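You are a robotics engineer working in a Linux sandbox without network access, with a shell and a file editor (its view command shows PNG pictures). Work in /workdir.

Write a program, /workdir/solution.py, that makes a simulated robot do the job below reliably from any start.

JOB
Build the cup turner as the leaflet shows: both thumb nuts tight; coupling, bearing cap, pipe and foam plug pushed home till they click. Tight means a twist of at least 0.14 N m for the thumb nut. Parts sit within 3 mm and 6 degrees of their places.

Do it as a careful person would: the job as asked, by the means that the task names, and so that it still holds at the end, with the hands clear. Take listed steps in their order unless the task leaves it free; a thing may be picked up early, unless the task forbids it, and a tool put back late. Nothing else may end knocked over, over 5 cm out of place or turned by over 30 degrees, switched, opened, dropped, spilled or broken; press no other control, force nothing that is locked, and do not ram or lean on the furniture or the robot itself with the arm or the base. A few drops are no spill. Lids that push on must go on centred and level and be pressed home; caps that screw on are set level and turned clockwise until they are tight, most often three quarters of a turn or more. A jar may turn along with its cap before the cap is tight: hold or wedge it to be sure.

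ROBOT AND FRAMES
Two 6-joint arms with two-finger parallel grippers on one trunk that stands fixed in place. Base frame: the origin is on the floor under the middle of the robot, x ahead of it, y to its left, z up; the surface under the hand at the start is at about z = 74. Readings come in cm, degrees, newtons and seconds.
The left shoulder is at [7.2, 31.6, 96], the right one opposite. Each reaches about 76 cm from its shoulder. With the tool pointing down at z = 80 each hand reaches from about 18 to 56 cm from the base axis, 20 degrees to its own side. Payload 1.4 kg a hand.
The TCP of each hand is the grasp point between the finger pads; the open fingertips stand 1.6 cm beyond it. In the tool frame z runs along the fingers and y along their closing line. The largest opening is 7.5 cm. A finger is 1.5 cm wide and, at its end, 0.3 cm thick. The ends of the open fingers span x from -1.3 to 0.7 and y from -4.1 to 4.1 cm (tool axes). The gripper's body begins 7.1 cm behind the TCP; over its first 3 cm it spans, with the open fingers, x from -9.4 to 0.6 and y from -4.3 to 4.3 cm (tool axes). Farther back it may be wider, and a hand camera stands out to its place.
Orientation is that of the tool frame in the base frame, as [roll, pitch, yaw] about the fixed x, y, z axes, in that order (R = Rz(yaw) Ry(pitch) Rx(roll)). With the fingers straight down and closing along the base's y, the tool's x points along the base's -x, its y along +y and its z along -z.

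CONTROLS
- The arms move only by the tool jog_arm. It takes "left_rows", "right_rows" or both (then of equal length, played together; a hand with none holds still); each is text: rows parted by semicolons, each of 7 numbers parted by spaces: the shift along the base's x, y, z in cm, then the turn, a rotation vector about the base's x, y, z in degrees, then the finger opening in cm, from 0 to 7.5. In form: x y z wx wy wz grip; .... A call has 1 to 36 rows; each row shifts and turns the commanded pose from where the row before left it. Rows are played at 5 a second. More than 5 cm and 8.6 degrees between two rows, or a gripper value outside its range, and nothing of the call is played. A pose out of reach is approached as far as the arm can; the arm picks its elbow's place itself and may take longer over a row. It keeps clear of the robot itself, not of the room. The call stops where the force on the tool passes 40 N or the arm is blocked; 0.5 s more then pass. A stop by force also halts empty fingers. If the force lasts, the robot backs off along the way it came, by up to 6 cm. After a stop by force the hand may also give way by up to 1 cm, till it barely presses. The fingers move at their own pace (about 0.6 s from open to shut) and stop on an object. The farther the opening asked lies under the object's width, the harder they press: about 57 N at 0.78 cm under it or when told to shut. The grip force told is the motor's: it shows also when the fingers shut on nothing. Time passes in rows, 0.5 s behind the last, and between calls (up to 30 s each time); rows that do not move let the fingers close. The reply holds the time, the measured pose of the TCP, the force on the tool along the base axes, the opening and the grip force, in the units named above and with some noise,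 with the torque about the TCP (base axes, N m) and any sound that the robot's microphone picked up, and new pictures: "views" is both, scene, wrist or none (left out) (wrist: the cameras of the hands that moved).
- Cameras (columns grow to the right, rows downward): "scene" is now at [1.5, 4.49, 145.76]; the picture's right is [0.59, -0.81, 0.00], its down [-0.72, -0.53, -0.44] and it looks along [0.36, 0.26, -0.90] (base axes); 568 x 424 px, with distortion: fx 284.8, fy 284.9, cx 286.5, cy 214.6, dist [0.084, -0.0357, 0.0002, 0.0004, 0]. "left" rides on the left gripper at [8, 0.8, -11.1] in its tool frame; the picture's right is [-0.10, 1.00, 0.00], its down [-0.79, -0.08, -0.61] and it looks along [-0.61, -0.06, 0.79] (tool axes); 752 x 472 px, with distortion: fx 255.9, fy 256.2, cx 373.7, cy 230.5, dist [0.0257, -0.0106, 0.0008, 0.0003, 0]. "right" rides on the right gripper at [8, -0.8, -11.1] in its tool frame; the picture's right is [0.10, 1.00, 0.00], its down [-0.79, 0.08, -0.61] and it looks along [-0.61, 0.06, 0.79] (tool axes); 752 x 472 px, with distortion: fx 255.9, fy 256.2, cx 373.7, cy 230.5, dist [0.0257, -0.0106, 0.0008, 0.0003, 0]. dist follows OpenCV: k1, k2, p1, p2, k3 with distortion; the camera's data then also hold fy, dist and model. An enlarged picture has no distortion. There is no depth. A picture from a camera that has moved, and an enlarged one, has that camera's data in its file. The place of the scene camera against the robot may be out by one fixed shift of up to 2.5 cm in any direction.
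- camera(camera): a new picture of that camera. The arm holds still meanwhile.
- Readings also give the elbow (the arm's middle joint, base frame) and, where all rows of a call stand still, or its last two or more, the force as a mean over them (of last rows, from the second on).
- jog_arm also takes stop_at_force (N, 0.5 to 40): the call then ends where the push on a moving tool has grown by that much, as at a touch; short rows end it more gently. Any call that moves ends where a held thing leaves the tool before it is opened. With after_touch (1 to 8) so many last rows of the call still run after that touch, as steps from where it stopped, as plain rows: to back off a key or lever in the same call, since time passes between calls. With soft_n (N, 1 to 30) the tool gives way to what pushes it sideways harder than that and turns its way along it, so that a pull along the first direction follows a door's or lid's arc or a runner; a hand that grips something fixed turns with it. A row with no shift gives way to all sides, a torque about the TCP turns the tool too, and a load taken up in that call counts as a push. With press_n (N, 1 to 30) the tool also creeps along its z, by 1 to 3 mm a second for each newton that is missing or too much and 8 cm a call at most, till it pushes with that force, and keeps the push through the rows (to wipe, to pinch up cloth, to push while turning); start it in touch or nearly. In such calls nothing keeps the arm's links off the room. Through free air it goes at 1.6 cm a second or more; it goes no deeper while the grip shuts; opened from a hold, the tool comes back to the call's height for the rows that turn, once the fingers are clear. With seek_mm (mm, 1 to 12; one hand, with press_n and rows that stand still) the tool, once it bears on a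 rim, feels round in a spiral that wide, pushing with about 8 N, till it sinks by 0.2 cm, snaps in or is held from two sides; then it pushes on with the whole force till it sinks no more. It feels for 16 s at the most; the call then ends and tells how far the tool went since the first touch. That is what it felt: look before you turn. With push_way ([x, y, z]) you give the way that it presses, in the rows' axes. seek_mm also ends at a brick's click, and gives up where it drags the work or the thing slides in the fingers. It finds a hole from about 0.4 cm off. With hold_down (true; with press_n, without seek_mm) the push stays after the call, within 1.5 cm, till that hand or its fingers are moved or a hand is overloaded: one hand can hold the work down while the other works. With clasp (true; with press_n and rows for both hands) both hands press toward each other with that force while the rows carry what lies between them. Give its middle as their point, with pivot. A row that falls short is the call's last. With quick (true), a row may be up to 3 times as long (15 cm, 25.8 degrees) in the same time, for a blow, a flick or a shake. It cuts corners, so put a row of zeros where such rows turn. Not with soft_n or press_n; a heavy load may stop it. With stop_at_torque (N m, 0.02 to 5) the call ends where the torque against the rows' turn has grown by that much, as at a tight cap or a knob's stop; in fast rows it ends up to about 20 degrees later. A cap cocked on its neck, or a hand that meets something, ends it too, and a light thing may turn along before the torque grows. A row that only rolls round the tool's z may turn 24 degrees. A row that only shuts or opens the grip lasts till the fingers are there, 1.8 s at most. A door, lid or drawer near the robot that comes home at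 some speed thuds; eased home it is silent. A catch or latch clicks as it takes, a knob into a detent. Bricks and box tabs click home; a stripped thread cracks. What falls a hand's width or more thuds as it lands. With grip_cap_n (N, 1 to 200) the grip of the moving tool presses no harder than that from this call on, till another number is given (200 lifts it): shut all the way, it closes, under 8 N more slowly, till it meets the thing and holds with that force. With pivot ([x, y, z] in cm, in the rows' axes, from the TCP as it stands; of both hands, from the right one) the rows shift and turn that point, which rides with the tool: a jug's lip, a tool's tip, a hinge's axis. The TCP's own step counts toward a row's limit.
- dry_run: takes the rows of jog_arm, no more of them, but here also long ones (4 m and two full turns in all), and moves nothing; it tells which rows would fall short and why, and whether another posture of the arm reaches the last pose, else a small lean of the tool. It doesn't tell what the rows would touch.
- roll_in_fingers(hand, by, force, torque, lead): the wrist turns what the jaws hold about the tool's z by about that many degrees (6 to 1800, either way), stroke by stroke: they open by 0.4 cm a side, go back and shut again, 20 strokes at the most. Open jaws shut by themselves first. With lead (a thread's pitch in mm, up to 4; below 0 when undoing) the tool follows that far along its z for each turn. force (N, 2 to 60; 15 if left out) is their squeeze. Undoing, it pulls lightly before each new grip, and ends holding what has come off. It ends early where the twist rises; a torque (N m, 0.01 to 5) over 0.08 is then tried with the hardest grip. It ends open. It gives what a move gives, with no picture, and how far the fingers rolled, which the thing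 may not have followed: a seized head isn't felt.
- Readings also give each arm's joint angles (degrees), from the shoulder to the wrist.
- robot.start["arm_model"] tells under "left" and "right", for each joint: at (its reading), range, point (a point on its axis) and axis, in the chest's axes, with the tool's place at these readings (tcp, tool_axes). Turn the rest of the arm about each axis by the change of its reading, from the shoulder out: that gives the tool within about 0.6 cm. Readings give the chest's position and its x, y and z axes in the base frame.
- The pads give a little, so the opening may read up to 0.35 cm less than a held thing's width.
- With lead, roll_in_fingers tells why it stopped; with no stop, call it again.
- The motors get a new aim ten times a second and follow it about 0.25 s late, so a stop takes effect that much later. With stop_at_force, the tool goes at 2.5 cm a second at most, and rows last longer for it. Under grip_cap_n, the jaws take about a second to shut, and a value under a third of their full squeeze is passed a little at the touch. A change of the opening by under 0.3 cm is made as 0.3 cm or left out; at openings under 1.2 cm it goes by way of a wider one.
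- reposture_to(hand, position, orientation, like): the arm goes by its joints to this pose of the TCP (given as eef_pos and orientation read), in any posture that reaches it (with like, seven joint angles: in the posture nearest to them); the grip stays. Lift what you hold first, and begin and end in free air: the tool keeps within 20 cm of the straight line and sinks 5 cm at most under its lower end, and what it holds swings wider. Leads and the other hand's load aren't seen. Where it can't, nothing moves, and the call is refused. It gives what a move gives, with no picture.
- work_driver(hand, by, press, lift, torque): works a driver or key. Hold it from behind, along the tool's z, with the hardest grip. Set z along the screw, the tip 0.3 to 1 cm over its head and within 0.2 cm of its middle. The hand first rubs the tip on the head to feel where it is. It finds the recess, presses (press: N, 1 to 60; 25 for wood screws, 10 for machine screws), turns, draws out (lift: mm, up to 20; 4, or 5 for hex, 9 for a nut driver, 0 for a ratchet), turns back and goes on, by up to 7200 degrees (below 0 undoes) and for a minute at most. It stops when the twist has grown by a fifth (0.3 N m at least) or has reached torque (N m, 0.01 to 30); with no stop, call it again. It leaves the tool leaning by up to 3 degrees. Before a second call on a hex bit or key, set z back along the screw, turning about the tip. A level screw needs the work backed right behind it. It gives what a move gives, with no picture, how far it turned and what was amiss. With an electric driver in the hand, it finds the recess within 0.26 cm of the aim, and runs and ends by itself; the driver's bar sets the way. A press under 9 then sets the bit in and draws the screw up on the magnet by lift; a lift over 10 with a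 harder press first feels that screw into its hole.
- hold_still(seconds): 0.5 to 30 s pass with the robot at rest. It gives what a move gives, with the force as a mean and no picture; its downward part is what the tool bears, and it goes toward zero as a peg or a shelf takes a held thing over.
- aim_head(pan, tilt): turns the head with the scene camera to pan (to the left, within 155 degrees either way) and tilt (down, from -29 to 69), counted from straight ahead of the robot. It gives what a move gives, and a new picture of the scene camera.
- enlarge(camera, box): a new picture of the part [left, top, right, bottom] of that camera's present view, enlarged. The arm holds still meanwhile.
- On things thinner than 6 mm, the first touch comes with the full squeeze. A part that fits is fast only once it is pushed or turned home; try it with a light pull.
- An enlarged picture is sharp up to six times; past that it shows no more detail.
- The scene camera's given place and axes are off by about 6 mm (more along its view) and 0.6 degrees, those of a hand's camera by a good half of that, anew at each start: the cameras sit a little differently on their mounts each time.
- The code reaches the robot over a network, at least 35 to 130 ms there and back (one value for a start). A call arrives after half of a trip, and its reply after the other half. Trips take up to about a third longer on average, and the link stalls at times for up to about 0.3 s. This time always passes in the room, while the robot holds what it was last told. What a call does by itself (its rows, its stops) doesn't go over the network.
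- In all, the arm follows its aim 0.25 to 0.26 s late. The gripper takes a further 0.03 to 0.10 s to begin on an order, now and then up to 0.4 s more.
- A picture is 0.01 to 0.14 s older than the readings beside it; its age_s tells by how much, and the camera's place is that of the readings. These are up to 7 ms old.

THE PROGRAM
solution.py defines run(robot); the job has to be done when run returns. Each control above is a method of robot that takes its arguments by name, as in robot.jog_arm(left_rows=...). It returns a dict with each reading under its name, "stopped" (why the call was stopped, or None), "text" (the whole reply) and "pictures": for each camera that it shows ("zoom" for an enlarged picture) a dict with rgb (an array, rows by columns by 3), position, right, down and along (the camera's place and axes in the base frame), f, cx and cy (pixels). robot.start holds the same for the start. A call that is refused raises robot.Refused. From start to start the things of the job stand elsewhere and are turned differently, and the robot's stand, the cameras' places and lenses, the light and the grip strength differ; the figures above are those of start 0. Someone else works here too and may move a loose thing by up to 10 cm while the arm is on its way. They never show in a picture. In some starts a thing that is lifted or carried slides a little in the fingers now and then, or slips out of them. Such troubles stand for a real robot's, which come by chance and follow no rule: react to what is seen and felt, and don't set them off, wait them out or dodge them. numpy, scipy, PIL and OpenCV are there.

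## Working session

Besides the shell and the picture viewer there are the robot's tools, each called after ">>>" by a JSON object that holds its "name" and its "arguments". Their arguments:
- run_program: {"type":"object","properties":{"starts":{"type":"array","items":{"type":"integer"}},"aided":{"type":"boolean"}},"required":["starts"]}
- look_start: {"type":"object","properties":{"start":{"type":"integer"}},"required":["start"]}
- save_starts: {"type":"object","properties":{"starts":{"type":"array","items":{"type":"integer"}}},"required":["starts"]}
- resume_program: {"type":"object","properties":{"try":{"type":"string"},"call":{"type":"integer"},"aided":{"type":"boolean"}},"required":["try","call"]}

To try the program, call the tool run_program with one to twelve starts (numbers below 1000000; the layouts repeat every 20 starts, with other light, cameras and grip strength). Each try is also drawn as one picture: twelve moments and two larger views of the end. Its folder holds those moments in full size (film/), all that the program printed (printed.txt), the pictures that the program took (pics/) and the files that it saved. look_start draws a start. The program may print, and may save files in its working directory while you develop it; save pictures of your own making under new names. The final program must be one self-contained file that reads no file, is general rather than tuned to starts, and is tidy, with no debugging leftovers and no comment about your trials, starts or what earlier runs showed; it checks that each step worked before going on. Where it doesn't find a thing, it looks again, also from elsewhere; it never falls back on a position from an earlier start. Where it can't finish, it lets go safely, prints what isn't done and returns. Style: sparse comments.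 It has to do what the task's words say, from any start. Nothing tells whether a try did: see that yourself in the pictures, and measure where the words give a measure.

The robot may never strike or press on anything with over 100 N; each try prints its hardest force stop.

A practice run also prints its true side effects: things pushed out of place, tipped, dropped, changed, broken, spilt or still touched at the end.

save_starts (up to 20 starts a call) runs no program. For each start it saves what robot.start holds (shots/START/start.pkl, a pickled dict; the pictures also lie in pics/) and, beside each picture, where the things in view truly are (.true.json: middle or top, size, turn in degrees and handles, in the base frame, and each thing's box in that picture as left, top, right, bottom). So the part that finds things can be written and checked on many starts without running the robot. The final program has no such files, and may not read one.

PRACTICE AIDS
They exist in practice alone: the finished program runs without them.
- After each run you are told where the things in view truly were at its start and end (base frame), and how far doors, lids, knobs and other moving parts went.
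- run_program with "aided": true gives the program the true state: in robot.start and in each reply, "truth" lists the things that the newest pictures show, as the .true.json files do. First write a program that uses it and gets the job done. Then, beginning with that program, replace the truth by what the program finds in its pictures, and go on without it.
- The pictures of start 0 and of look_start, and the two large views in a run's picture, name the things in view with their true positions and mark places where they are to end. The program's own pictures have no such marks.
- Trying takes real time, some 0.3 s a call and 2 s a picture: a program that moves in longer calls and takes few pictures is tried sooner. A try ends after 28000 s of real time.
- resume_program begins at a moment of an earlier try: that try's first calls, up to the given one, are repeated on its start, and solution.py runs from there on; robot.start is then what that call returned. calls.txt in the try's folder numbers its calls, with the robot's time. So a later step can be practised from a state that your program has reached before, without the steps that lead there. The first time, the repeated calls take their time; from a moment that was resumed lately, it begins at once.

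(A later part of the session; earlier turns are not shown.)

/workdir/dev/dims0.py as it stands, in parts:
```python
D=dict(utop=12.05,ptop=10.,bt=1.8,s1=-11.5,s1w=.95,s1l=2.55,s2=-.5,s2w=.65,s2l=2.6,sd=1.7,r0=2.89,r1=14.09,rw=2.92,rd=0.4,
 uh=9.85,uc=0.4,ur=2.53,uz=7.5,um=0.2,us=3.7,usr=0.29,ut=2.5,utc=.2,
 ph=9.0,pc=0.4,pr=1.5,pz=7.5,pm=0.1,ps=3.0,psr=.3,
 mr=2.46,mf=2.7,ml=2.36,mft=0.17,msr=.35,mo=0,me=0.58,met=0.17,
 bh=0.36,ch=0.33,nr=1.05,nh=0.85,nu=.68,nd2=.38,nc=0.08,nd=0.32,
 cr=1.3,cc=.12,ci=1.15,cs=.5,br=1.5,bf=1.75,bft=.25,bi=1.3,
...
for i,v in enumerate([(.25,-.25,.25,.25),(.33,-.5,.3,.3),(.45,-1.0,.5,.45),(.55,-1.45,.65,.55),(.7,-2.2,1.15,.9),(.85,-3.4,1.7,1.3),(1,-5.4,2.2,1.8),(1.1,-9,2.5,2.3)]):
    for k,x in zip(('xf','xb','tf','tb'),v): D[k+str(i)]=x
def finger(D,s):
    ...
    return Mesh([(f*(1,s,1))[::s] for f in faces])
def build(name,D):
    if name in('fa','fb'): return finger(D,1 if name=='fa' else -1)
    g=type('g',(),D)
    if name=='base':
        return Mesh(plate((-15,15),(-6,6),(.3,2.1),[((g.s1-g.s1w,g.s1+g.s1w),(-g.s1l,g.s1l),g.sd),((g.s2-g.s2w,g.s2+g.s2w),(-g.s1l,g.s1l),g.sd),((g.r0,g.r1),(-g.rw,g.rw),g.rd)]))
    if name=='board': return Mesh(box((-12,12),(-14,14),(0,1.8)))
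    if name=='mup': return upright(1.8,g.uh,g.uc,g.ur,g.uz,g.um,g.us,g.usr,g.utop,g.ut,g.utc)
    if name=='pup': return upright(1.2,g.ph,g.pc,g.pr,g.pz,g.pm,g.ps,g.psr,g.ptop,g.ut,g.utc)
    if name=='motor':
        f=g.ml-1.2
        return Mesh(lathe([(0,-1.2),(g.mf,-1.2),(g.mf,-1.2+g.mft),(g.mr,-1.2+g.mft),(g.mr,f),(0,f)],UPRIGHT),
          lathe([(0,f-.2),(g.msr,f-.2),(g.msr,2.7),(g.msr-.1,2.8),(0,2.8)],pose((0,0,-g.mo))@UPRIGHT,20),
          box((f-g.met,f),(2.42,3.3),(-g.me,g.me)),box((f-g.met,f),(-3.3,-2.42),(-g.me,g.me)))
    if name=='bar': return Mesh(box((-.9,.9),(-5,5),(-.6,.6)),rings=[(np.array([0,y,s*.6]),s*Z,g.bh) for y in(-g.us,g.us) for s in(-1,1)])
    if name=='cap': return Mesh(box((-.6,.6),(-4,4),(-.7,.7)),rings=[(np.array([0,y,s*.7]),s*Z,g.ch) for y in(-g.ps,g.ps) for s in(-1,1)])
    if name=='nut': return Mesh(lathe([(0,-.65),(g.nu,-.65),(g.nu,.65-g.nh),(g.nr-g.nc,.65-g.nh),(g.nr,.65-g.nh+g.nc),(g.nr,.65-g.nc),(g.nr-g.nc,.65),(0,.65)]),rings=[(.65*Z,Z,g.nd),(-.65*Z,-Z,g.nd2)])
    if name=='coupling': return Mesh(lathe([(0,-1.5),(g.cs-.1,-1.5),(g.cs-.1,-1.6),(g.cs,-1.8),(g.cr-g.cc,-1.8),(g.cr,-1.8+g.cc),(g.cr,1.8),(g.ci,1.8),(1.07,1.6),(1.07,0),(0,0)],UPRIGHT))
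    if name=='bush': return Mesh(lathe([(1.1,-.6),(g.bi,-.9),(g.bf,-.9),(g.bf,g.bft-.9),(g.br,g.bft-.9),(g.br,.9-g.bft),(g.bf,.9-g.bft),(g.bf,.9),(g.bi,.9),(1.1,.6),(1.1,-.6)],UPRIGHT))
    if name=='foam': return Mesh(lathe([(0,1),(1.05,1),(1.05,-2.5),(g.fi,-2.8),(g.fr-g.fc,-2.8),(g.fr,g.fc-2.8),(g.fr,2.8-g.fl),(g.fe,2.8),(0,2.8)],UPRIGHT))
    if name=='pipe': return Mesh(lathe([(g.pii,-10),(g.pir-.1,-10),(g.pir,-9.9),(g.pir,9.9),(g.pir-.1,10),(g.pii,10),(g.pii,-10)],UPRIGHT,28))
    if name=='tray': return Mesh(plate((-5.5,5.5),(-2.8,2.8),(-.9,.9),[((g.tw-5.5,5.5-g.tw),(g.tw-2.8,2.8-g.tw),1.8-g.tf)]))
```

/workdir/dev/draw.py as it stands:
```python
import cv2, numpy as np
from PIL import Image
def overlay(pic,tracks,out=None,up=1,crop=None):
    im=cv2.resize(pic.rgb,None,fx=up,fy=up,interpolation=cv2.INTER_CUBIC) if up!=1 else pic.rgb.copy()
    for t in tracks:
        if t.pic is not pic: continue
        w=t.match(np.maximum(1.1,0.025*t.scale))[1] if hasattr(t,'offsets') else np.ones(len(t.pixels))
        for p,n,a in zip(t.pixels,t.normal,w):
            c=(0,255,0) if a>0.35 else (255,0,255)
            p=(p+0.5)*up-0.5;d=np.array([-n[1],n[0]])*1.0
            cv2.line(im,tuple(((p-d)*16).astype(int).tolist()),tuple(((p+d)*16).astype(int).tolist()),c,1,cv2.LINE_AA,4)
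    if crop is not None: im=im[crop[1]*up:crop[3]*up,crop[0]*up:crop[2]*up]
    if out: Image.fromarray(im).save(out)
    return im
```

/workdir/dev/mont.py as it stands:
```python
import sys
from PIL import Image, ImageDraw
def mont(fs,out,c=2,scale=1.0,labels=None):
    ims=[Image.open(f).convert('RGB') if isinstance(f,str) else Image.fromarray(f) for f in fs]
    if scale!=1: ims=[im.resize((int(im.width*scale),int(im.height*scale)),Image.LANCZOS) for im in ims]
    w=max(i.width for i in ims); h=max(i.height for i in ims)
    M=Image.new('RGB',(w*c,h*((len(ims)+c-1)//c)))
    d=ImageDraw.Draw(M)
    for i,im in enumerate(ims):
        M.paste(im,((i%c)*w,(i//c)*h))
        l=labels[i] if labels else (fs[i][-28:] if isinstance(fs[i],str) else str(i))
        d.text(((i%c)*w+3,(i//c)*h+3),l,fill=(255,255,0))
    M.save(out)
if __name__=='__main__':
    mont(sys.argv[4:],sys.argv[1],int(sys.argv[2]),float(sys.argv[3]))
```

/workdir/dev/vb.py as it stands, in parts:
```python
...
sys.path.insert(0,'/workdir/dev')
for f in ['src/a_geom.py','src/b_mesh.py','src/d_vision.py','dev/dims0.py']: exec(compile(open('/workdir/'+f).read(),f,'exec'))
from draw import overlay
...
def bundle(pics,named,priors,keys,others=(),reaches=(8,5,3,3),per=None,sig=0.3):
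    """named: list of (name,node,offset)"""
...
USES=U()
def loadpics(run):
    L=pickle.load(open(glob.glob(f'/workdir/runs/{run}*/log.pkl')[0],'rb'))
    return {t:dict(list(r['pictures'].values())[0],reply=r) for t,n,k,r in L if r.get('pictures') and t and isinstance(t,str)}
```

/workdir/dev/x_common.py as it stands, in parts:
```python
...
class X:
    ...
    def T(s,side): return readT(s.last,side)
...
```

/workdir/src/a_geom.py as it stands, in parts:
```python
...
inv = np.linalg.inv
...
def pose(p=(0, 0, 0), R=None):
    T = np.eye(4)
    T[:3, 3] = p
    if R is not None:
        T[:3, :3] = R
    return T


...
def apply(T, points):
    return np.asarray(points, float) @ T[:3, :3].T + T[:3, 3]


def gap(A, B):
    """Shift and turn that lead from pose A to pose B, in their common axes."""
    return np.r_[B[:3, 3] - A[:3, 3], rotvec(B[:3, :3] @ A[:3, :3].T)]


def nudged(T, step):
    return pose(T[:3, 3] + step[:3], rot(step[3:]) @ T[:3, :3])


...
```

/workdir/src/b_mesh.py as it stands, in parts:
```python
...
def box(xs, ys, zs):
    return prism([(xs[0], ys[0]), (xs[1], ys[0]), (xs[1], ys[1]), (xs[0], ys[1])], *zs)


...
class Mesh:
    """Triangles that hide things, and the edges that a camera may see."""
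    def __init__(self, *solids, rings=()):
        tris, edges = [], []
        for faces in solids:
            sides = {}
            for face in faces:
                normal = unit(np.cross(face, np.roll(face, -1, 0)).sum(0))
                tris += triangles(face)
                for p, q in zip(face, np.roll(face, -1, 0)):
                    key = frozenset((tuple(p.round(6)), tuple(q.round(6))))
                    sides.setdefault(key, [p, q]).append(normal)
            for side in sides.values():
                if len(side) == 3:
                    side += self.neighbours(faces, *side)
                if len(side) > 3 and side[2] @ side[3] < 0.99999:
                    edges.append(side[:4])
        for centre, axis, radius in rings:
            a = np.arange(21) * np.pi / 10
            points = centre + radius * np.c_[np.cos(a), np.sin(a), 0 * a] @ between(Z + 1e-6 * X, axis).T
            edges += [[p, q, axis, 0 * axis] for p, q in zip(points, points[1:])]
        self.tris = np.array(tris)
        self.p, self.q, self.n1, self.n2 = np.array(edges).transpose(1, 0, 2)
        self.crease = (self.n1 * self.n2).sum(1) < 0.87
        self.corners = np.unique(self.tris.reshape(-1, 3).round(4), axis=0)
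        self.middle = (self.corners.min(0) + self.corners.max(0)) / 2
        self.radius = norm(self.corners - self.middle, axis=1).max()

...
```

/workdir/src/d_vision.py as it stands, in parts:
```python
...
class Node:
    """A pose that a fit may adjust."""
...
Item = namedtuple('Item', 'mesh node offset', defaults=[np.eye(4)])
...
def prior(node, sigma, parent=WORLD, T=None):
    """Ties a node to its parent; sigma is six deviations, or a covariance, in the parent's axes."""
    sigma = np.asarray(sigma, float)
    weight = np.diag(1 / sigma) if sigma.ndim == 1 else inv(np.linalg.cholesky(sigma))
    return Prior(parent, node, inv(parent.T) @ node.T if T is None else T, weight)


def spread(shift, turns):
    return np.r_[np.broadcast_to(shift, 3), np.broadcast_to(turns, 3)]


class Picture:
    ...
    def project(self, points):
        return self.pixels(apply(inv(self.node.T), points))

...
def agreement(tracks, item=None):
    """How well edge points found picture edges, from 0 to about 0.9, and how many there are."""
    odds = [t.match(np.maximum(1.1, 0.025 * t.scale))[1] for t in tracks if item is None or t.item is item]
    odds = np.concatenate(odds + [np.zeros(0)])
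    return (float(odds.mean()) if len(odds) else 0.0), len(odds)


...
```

View /tmp/m1.png

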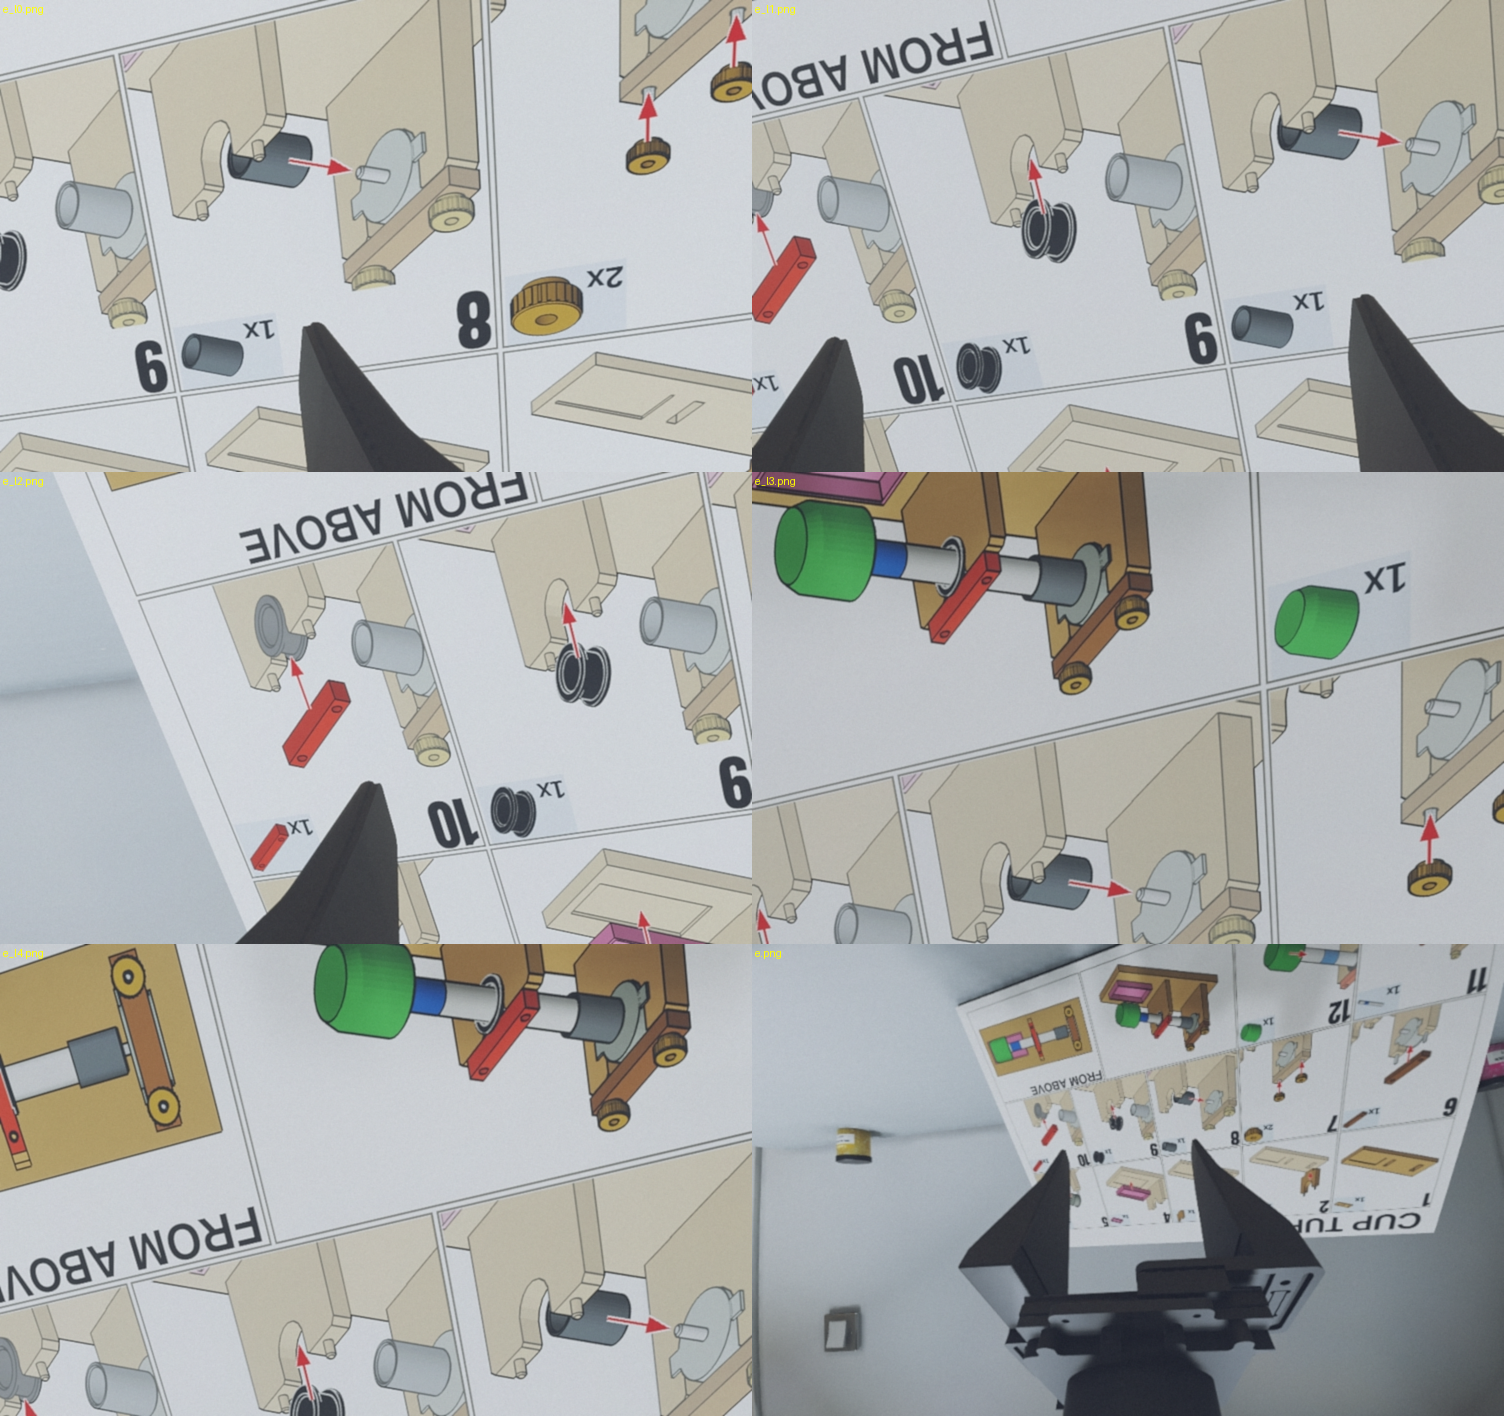

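View /tmp/m2.png

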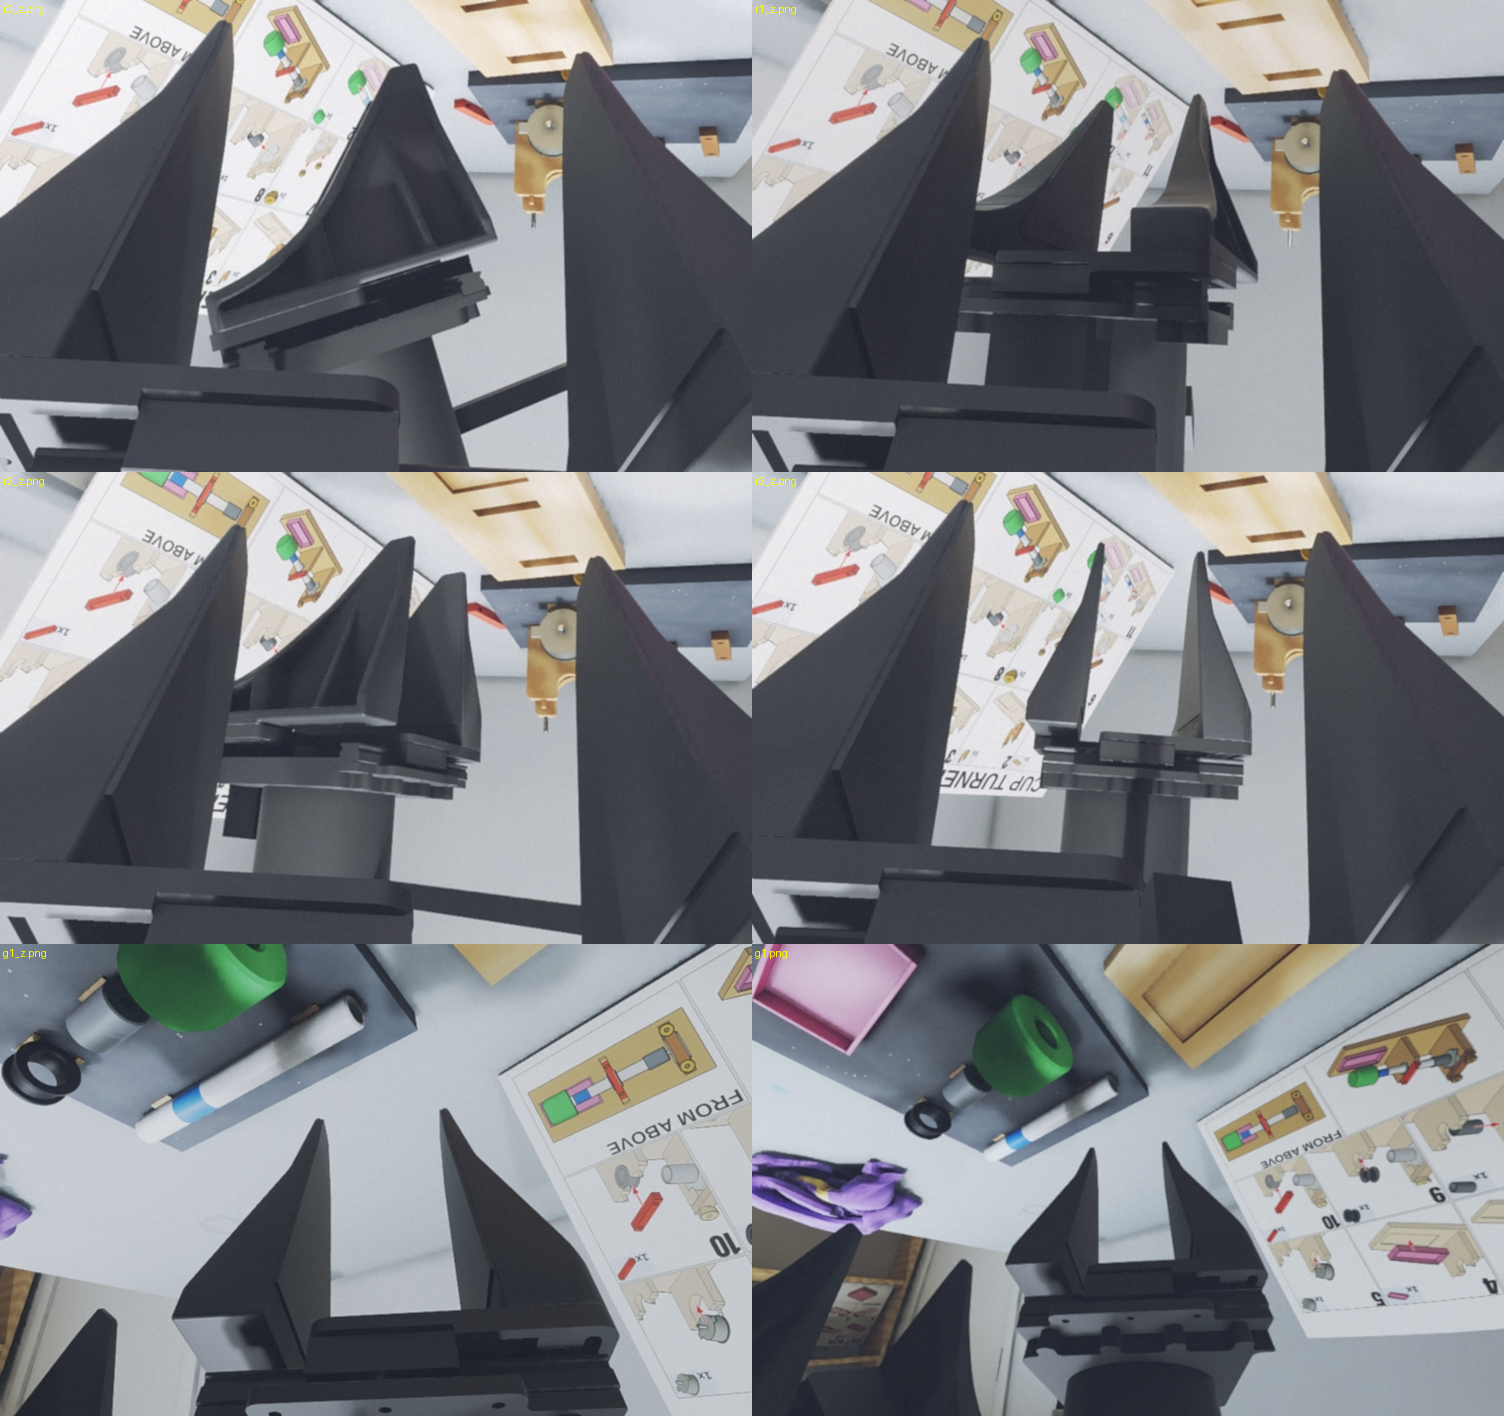

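```bash
cd /workdir && cat > /tmp/f1.py <<'E'
exec(open('/workdir/dev/vb.py').read())
P=loadpics('007_start9')
def readT(r,s): return pose(r[s+'_eef_pos'],Rotation.from_euler('xyz',r[s+'_orientation'],degrees=True).as_matrix())
# rectify the inner face of each finger from the own camera, open
outs=[]
for tag,side in (('g0_z','left'),('r0_z','right'),('g1_z','left')):
    d=P[tag];pic=Picture(d);H=readT(d['reply'],side);w=d['reply'][side+'_gripper_width']
    print(tag,inv(H)@pic.told,w)
    for s in(-1,1):
        xs=np.arange(-10,3,0.025);zs=np.arange(3,-8,-0.025)
        G=np.stack(np.broadcast_arrays(xs[None],s*w/2,zs[:,None]),-1)
        px=pic.project(apply(H,G)).astype(np.float32)
        im=cv2.remap(pic.rgb,px,None,cv2.INTER_CUBIC)
        im=(255*(im/255.)**0.55).astype(np.uint8)
        for x in range(-10,3): cv2.line(im,(int((x+10)*40),0),(int((x+10)*40),440),(255,0,0) if x==0 else (0,160,255),1)
        for z in range(-8,3): cv2.line(im,(0,int((3-z)*40)),(520,int((3-z)*40)),(255,0,0) if z==0 else (0,160,255),1)
        outs.append(im)
mont(outs,'/tmp/m1.png',2)
E
python /tmp/f1.py
```

```text
Traceback (most recent call last):
  File "/tmp/f1.py", line 7, in <module>
    d=P[tag];pic=Picture(d);H=readT(d['reply'],side);w=d['reply'][side+'_gripper_width']
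                              ~~~~~^^^^^^^^^^^^^^^^^
  File "/tmp/f1.py", line 3, in readT
    def readT(r,s): return pose(r[s+'_eef_pos'],Rotation.from_euler('xyz',r[s+'_orientation'],degrees=True).as_matrix())
                                ~^^^^^^^^^^^^^^
KeyError: 'left_eef_pos'
```

View /tmp/m1.png

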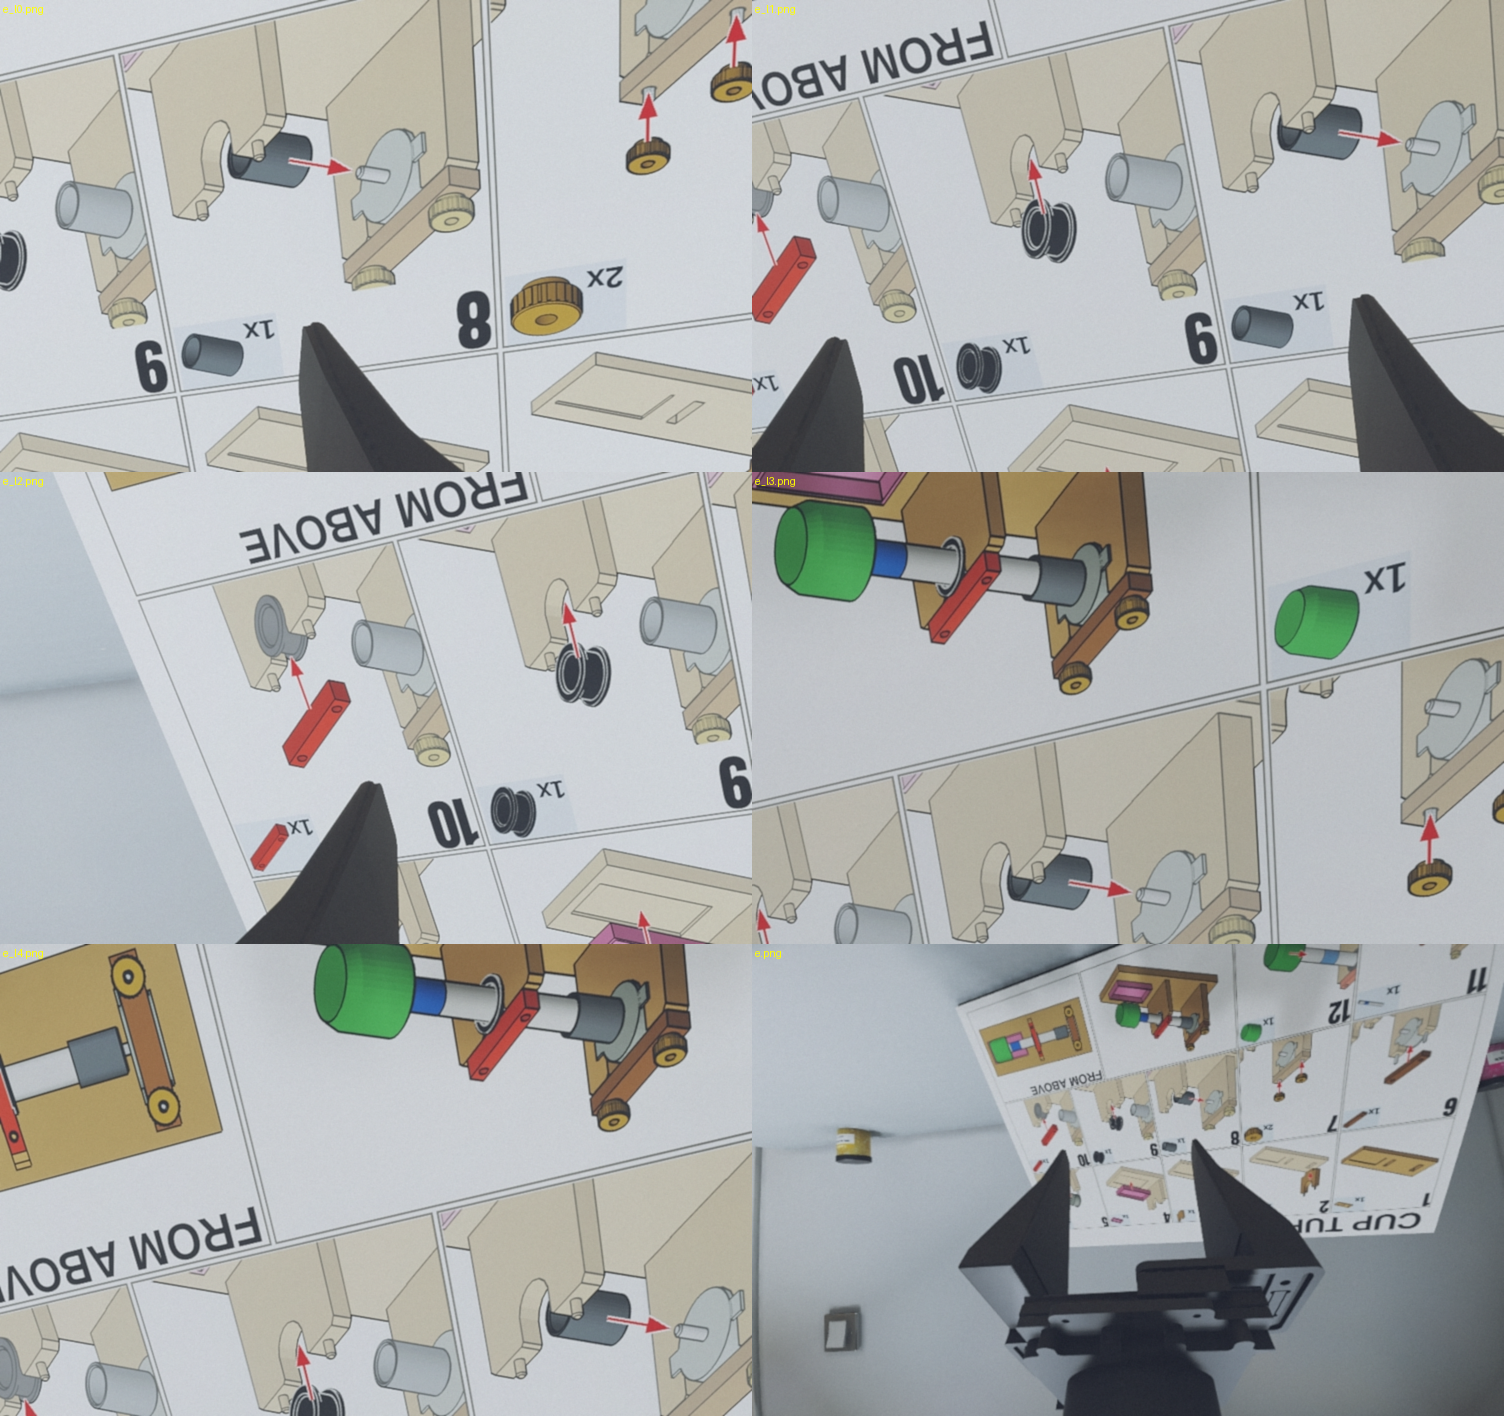

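```bash
cd /workdir && python - <<'E'
s=open('dev/vb.py').read()
i=s.index('def loadpics')
s=s[:i]+'''def loadpics(run):
    L=pickle.load(open(glob.glob(f'/workdir/runs/{run}*/log.pkl')[0],'rb'))
    out={};last=None
    for t,n,k,r in L:
        if 'left_eef_pos' in r: last=r
        if r.get('pictures') and t and isinstance(t,str): out[t]=dict(list(r['pictures'].values())[0],reply=last,cam=k.get('camera'))
    return out
def readT(r,s): return pose(r[s+'_eef_pos'],Rotation.from_euler('xyz',r[s+'_orientation'],degrees=True).as_matrix())
'''
open('dev/vb.py','w').write(s)
E
rm -f /tmp/m1.png; python /tmp/f1.py
```

```text
g0_z [[ -0.1   -0.79  -0.61   8.  ]
 [  1.    -0.08  -0.06   0.75]
 [ -0.    -0.61   0.79 -11.07]
 [  0.     0.     0.     1.  ]] 7.49
r0_z [[  0.1   -0.79  -0.61   7.98]
 [  1.     0.08   0.06  -0.71]
 [  0.    -0.61   0.79 -10.98]
 [  0.     0.     0.     1.  ]] 7.49
g1_z [[ -0.1   -0.79  -0.61   8.  ]
 [  1.    -0.08  -0.06   0.73]
 [ -0.    -0.61   0.79 -11.08]
 [  0.     0.     0.     1.  ]] 3.99
```

View /tmp/m1.png

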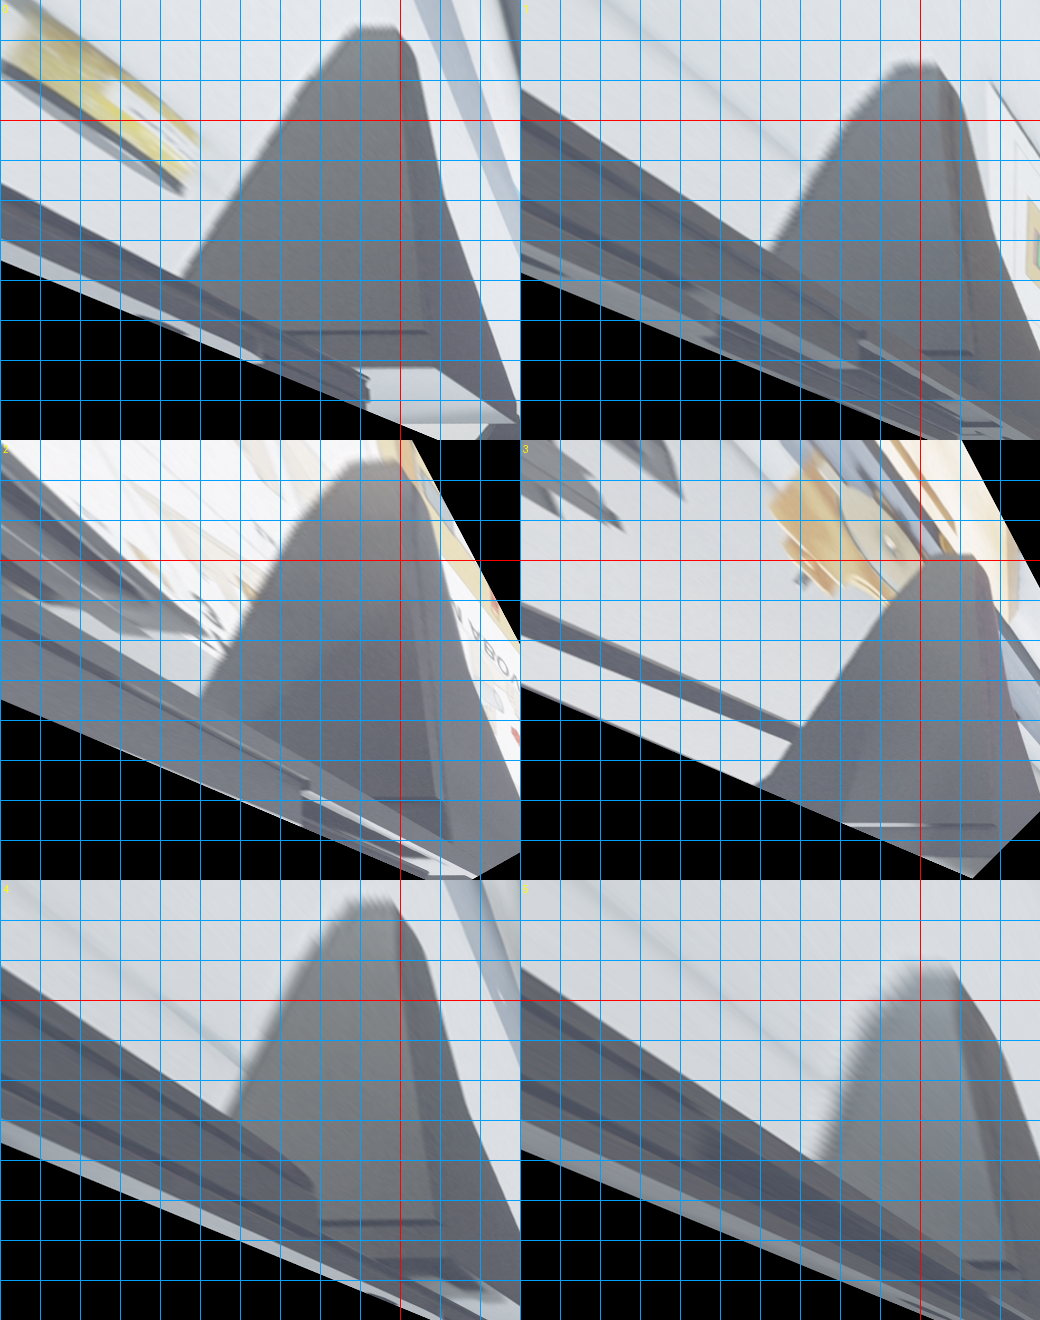

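```bash
cd /workdir && python - <<'E'
s=open('dev/dims0.py').read()
a=s.index('LV=[');b=s.index("    for k,x in zip(('xf'")
s=s[:a]+'''LV=[1.6,1.3,0.4,-.8,-2,-3.6,-5.2,-6.2]
for i,v in enumerate([(.35,-.55,.2,.2),(.45,-.9,.3,.3),(.55,-1.75,.45,.45),(.68,-2.6,.65,.65),(.8,-3.35,1.0,1.0),(.95,-4.5,1.5,1.5),(1.1,-6.5,2.0,2.0),(1.2,-9.3,2.1,2.1)]):
'''+s[b:]
open('dev/dims0.py','w').write(s)
E
cat > /tmp/f2.py <<'E'
exec(open('/workdir/dev/vb.py').read())
P=loadpics('007_start9')
def mount(side):
    s=1 if side=='left' else -1
    return pose((8,.8*s,-11.1),Rotation.from_matrix(np.array([[-.098*s,.995,0],[-.786,-.0775*s,-.613],[-.61,-.06*s,.79]]).T).as_matrix())
keys=[k+str(i) for i in range(7) for k in('xf','xb','tf')]
USES['fa']=USES['fb']=set(keys)
pics=[];named=[];priors=[];own={}
hand=Node(np.eye(4))
def addpic(d,node,w):
    p=Picture(d,node);pics.append(p)
    if round(w,1) not in own:
        own[round(w,1)]=[pose((0,w/2,0)),pose((0,-w/2,0))]
        named.extend([('fa',hand,own[round(w,1)][0]),('fb',hand,own[round(w,1)][1])])
    p.offs=own[round(w,1)]
    p.occ=[Item(BODY,hand)]
BODY=Mesh(box((-9,.6),(-4.5,4.5),(-9,-6.3)),box((-1.5,1.0),(-4.5,4.5),(-9,-6.1)))
for side,tags in(('left',['g0_z','g1_z','g2_z']),('right',['r0_z','r3_z'])):
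    n=Node(mount(side));priors.append(prior(n,spread(.3,.35)))
    for t in tags: addpic(P[t],n,P[t]['reply'][side+'_gripper_width'])
for s in range(20):
    d=pickle.load(open(f'/workdir/shots/{s}/start.pkl','rb'))
    for side in('left','right'):
        n=Node(mount(side));priors.append(prior(n,spread(.3,.35)))
        addpic(d['pictures'][side],n,7.5)
per=lambda p,it:any(it.offset is o for o in p.offs)
tr=bundle(pics,named,priors,[],per=per,reaches=(20,14,8))
tr=bundle(pics,named,priors,keys,per=per,reaches=(10,8,5,3,3),sig=.1)
E=np.array([gap(p.T,p.node.T) for p in priors]);print(E.mean(0),E.std(0));print(np.array([agreement([t for t in tr if t.pic is p])[0] for p in pics]))
mont([overlay(p,tr) for p in pics[:5]]+[overlay(pics[5],tr,up=2,crop=(188,118,564,354))],'/tmp/m3.png',2)
pickle.dump(D,open('/tmp/D.pkl','wb'))
E
time python /tmp/f2.py
```

```text
topology fb xf2
topology fa xf2
topology fb xb2
topology fa xb2
topology fb xb3
topology fa xb3
topology fb xb4
topology fa xb4
topology fb xb5
topology fa xb5
topology fb xb2
topology fa xb2
topology fb xb3
topology fa xb3
topology fb xb4
topology fa xb4
topology fb xb5
topology fa xb5
xf0=0.845(0.014) xb0=-0.429(0.053) tf0=-0.098(0.095) xf1=1.019(0.011) xb1=-0.681(0.026) tf1=0.133(0.011) xf2=0.790(0.015) xb2=-1.496(0.100) tf2=0.497(0.012) xf3=0.903(0.012) xb3=-2.255(0.100) tf3=0.593(0.011) xf4=1.045(0.010) xb4=-3.022(0.100) tf4=0.869(0.010) xf5=1.185(0.008) xb5=-4.055(0.100) tf5=1.391(0.009) xf6=1.391(0.008) xb6=-6.500(0.100) tf6=1.822(0.008)
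[0.14 0.   0.34 0.01 0.1  0.07] [0.29 0.18 0.36 0.24 0.2  0.16]
[0.57 0.41 0.34 0.58 0.59 0.55 0.57 0.59 0.65 0.53 0.66 0.59 0.6  0.68 0.72 0.55 0.57 0.65 0.62 0.53 0.63 0.55 0.53 0.67 0.64 0.5  0.5  0.59 0.6  0.65 0.67 0.51 0.63
 0.51 0.53 0.56 0.66 0.61 0.59 0.54 0.68 0.63 0.6  0.66 0.64]
real	0m9.877s
user	0m12.848s
sys	0m0.460s
```

View /tmp/m3.png

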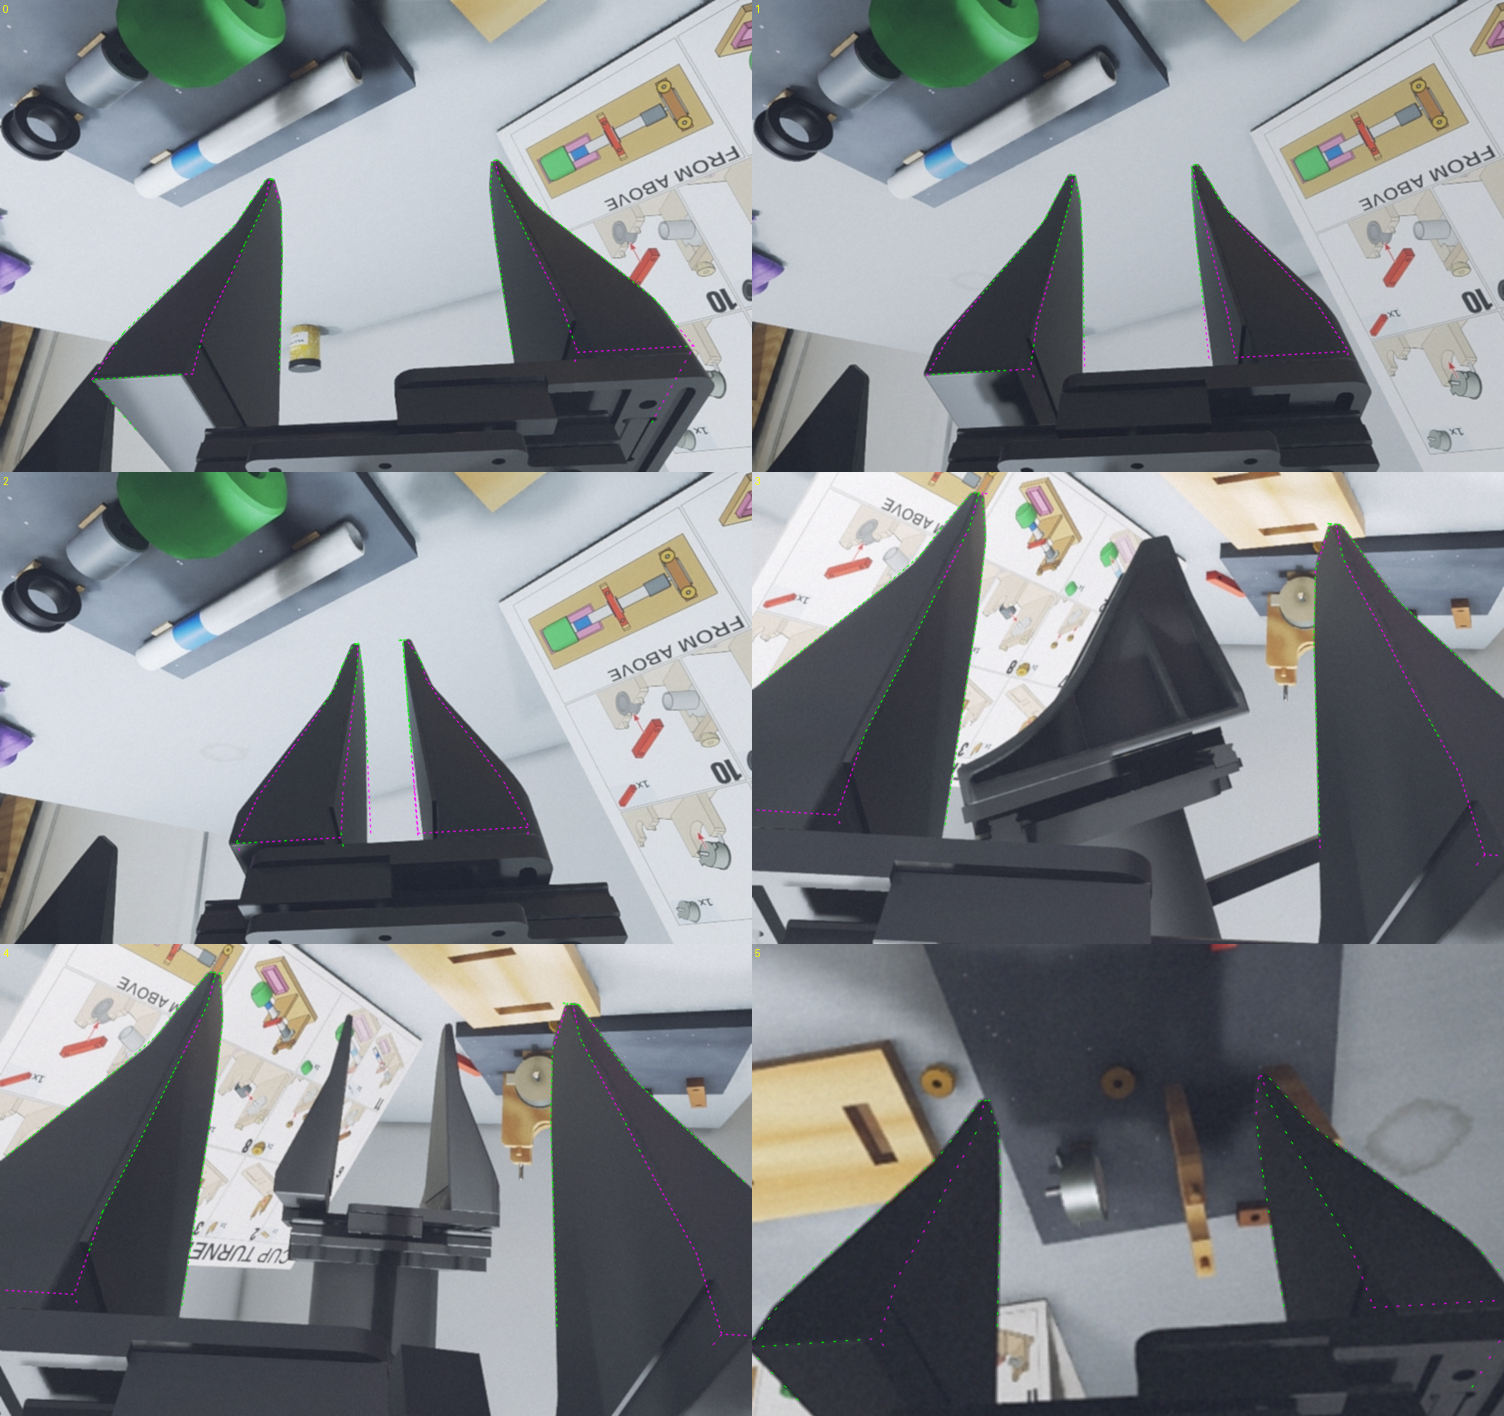

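```bash
cd /workdir && python - <<'E'
s=open('dev/dims0.py').read()
a=s.index('LV=[');b=s.index("def build(")
s=s[:a]+'''D.update(zt=1.6,zb=-6.3,xf0=.35,xf1=.45,xf7=.6,yi0=0.0,yi7=.15,tbk=1.0)
for i,v in enumerate([(-.55,.2),(-.9,.3),(-1.75,.48),(-2.6,.72),(-3.35,1.13),(-4.5,1.73),(-6.5,2.3),(-9.3,2.4)]):
    D['xb%d'%i],D['tf%d'%i]=v
def finger(D,s):
    LV=[D['zt'],D['zt']-.3,0.4,-.8,-2,-3.6,-5.2,D['zb']]
    rings=[]
    for i,z in enumerate(LV):
        u=(1.6-z)/7.9;yi=D['yi0']+(D['yi7']-D['yi0'])*u;xf=D['xf0'] if i==0 else D['xf1']+(D['xf7']-D['xf1'])*u
        e=1e-2*(-1)**i
        rings.append(np.array([(D['xb%d'%i],yi,z),(xf,yi,z),(xf,D['tf%d'%i],z),(D['xb%d'%i],D['tf%d'%i]*D['tbk'],z)]))
    rings=rings[::-1]
    faces=[rings[0][::-1],rings[-1]]+[np.array([p[i-1],p[i],q[i],q[i-1]]) for p,q in zip(rings,rings[1:]) for i in range(4)]
    return Mesh([(f*(1,s,1))[::s] for f in faces])
'''+s[b:]
open('dev/dims0.py','w').write(s)
s=open('src/b_mesh.py').read()
s=s.replace("side[2] @ side[3] < 0.99999","side[2] @ side[3] < 0.998")
open('src/b_mesh.py','w').write(s)
E
cat > /tmp/f2.py <<'E'
exec(open('/workdir/dev/vb.py').read())
P=loadpics('007_start9')
def mount(side):
    s=1 if side=='left' else -1
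    return pose((8,.8*s,-11.1),Rotation.from_matrix(np.array([[-.098*s,.995,0],[-.786,-.0775*s,-.613],[-.61,-.06*s,.79]]).T).as_matrix())
keys=[k+str(i) for i in range(7) for k in('xb','tf')]+['zb','xf1','xf7','yi7','yi0','tf7','xb7','xf0']
USES['fa']=USES['fb']=set(keys)
pics=[];named=[];priors=[];own={}
hand=Node(np.eye(4))
def addpic(d,node,w,body=True):
    p=Picture(d,node);pics.append(p)
    if round(w,1) not in own:
        own[round(w,1)]=[pose((0,w/2,0)),pose((0,-w/2,0))]
        named.extend([('fa',hand,own[round(w,1)][0]),('fb',hand,own[round(w,1)][1])])
    p.offs=own[round(w,1)]
    p.occ=[Item(BODY,hand)] if body else []
    return p
BODY=Mesh(box((-9,.3),(-4.5,4.5),(-9,-6.6)),box((-1.5,.9),(-1.5,4.5),(-9,-6.3)))
N={}
for side,tags in(('left',['g0_z','g1_z','g2_z','g3_z']),('right',['r0_z'])):
    n=N[side]=Node(mount(side));priors.append(prior(n,spread(.3,.35)))
    for t in tags: addpic(P[t],n,P[t]['reply'][side+'_gripper_width'])
per=lambda p,it:any(it.offset is o for o in p.offs)
tr=bundle(pics,named,priors,[],per=per,reaches=(20,14,8))
tr=bundle(pics,named,priors,keys,per=per,reaches=(10,8,5,3,3),sig=.07)
print(np.array([gap(p.T,p.node.T) for p in priors]))
# side views: manual points (pixels in the montage tile) -> pose
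W=2.0
def pnp(tag,pts):
    d=P[tag];H=readT(d['reply'],'left');p=Picture(d);p.node.T=inv(H)@p.told;T0=p.node.T
    from scipy.optimize import least_squares
    Q=np.array([a for a,b in pts]);px=np.array([b for a,b in pts])
    def res(v):
        p.node.T=nudged(T0,v);return np.r_[(p.project(Q)-px).ravel()/3,v[:3]/2,v[3:]/5]
    r=least_squares(res,np.zeros(6));res(r.x);print(tag,r.x,r.fun[:-6]*3)
    q=addpic(d,Node(p.node.T),3.99,False);q.occ=[Item(m,Node(p.node.T@inv(N['right'].T)),pose((0,s*3.75,0))) for m,s in((build('fa',D),1),(build('fb',D),-1))]
    priors.append(prior(q.node,spread(2,5)))
for tag in('r0_z','r1_z','r2_z','r3_z'):
    d=P[tag];H=readT(d['reply'],'left');p=Picture(d);p.node.T=inv(H)@p.told;print(tag,p.node.T[:3,3],p.project([(0,2,1.6),(0,-2,1.6),(.6,4.3,-6.3),(.6,-4.3,-6.3),(-9.3,4.3,-6.3),(-9.3,-4.3,-6.3)]).round().tolist())
print(np.array([agreement([t for t in tr if t.pic is p])[0] for p in pics]))
mont([overlay(p,tr) for p in pics[:4]],'/tmp/m3.png',2)
pickle.dump(D,open('/tmp/D.pkl','wb'))
E
rm /tmp/m3.png; time python /tmp/f2.py
```

```text
topology fb xb5
topology fa xb5
xb0=-0.351(0.059) tf0=0.255(0.024) xb1=-0.750(0.046) tf1=0.408(0.017) xb2=-1.759(0.039) tf2=0.548(0.013) xb3=-2.753(0.035) tf3=0.705(0.012) xb4=-3.732(0.038) tf4=1.111(0.012) xb5=-5.088(0.052) tf5=1.723(0.013) xb6=-6.497(0.070) tf6=2.289(0.013) zb=-6.184(0.025) xf1=0.525(0.032) xf7=0.895(0.033) yi7=0.327(0.007) yi0=-0.014(0.005) tf7=2.304(0.011) xb7=-9.300(0.070) xf0=0.683(0.034)
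[[ 0.48 -0.13 -0.26  0.22  0.13 -0.18]
 [-0.21 -0.32  0.8  -0.15 -0.11 -0.28]]
r0_z [ -8.74 -26.9   -5.44] [[371.0, 119.0], [391.0, 92.0], [419.0, 281.0], [485.0, 266.0], [214.0, 347.0], [211.0, 357.0]]
r1_z [-26.42  -8.22  -8.05] [[353.0, 127.0], [437.0, 122.0], [298.0, 303.0], [492.0, 307.0], [161.0, 278.0], [437.0, 281.0]]
r2_z [ 15.44 -22.72  -8.77] [[440.0, 129.0], [392.0, 101.0], [470.0, 302.0], [356.0, 279.0], [312.0, 301.0], [182.0, 282.0]]
r3_z [27.36 -1.6  -8.19] [[429.0, 112.0], [341.0, 106.0], [481.0, 294.0], [269.0, 281.0], [442.0, 305.0], [286.0, 296.0]]
[0.63 0.71 0.63 0.21 0.61]
real	0m3.228s
user	0m3.223s
sys	0m0.120s
```

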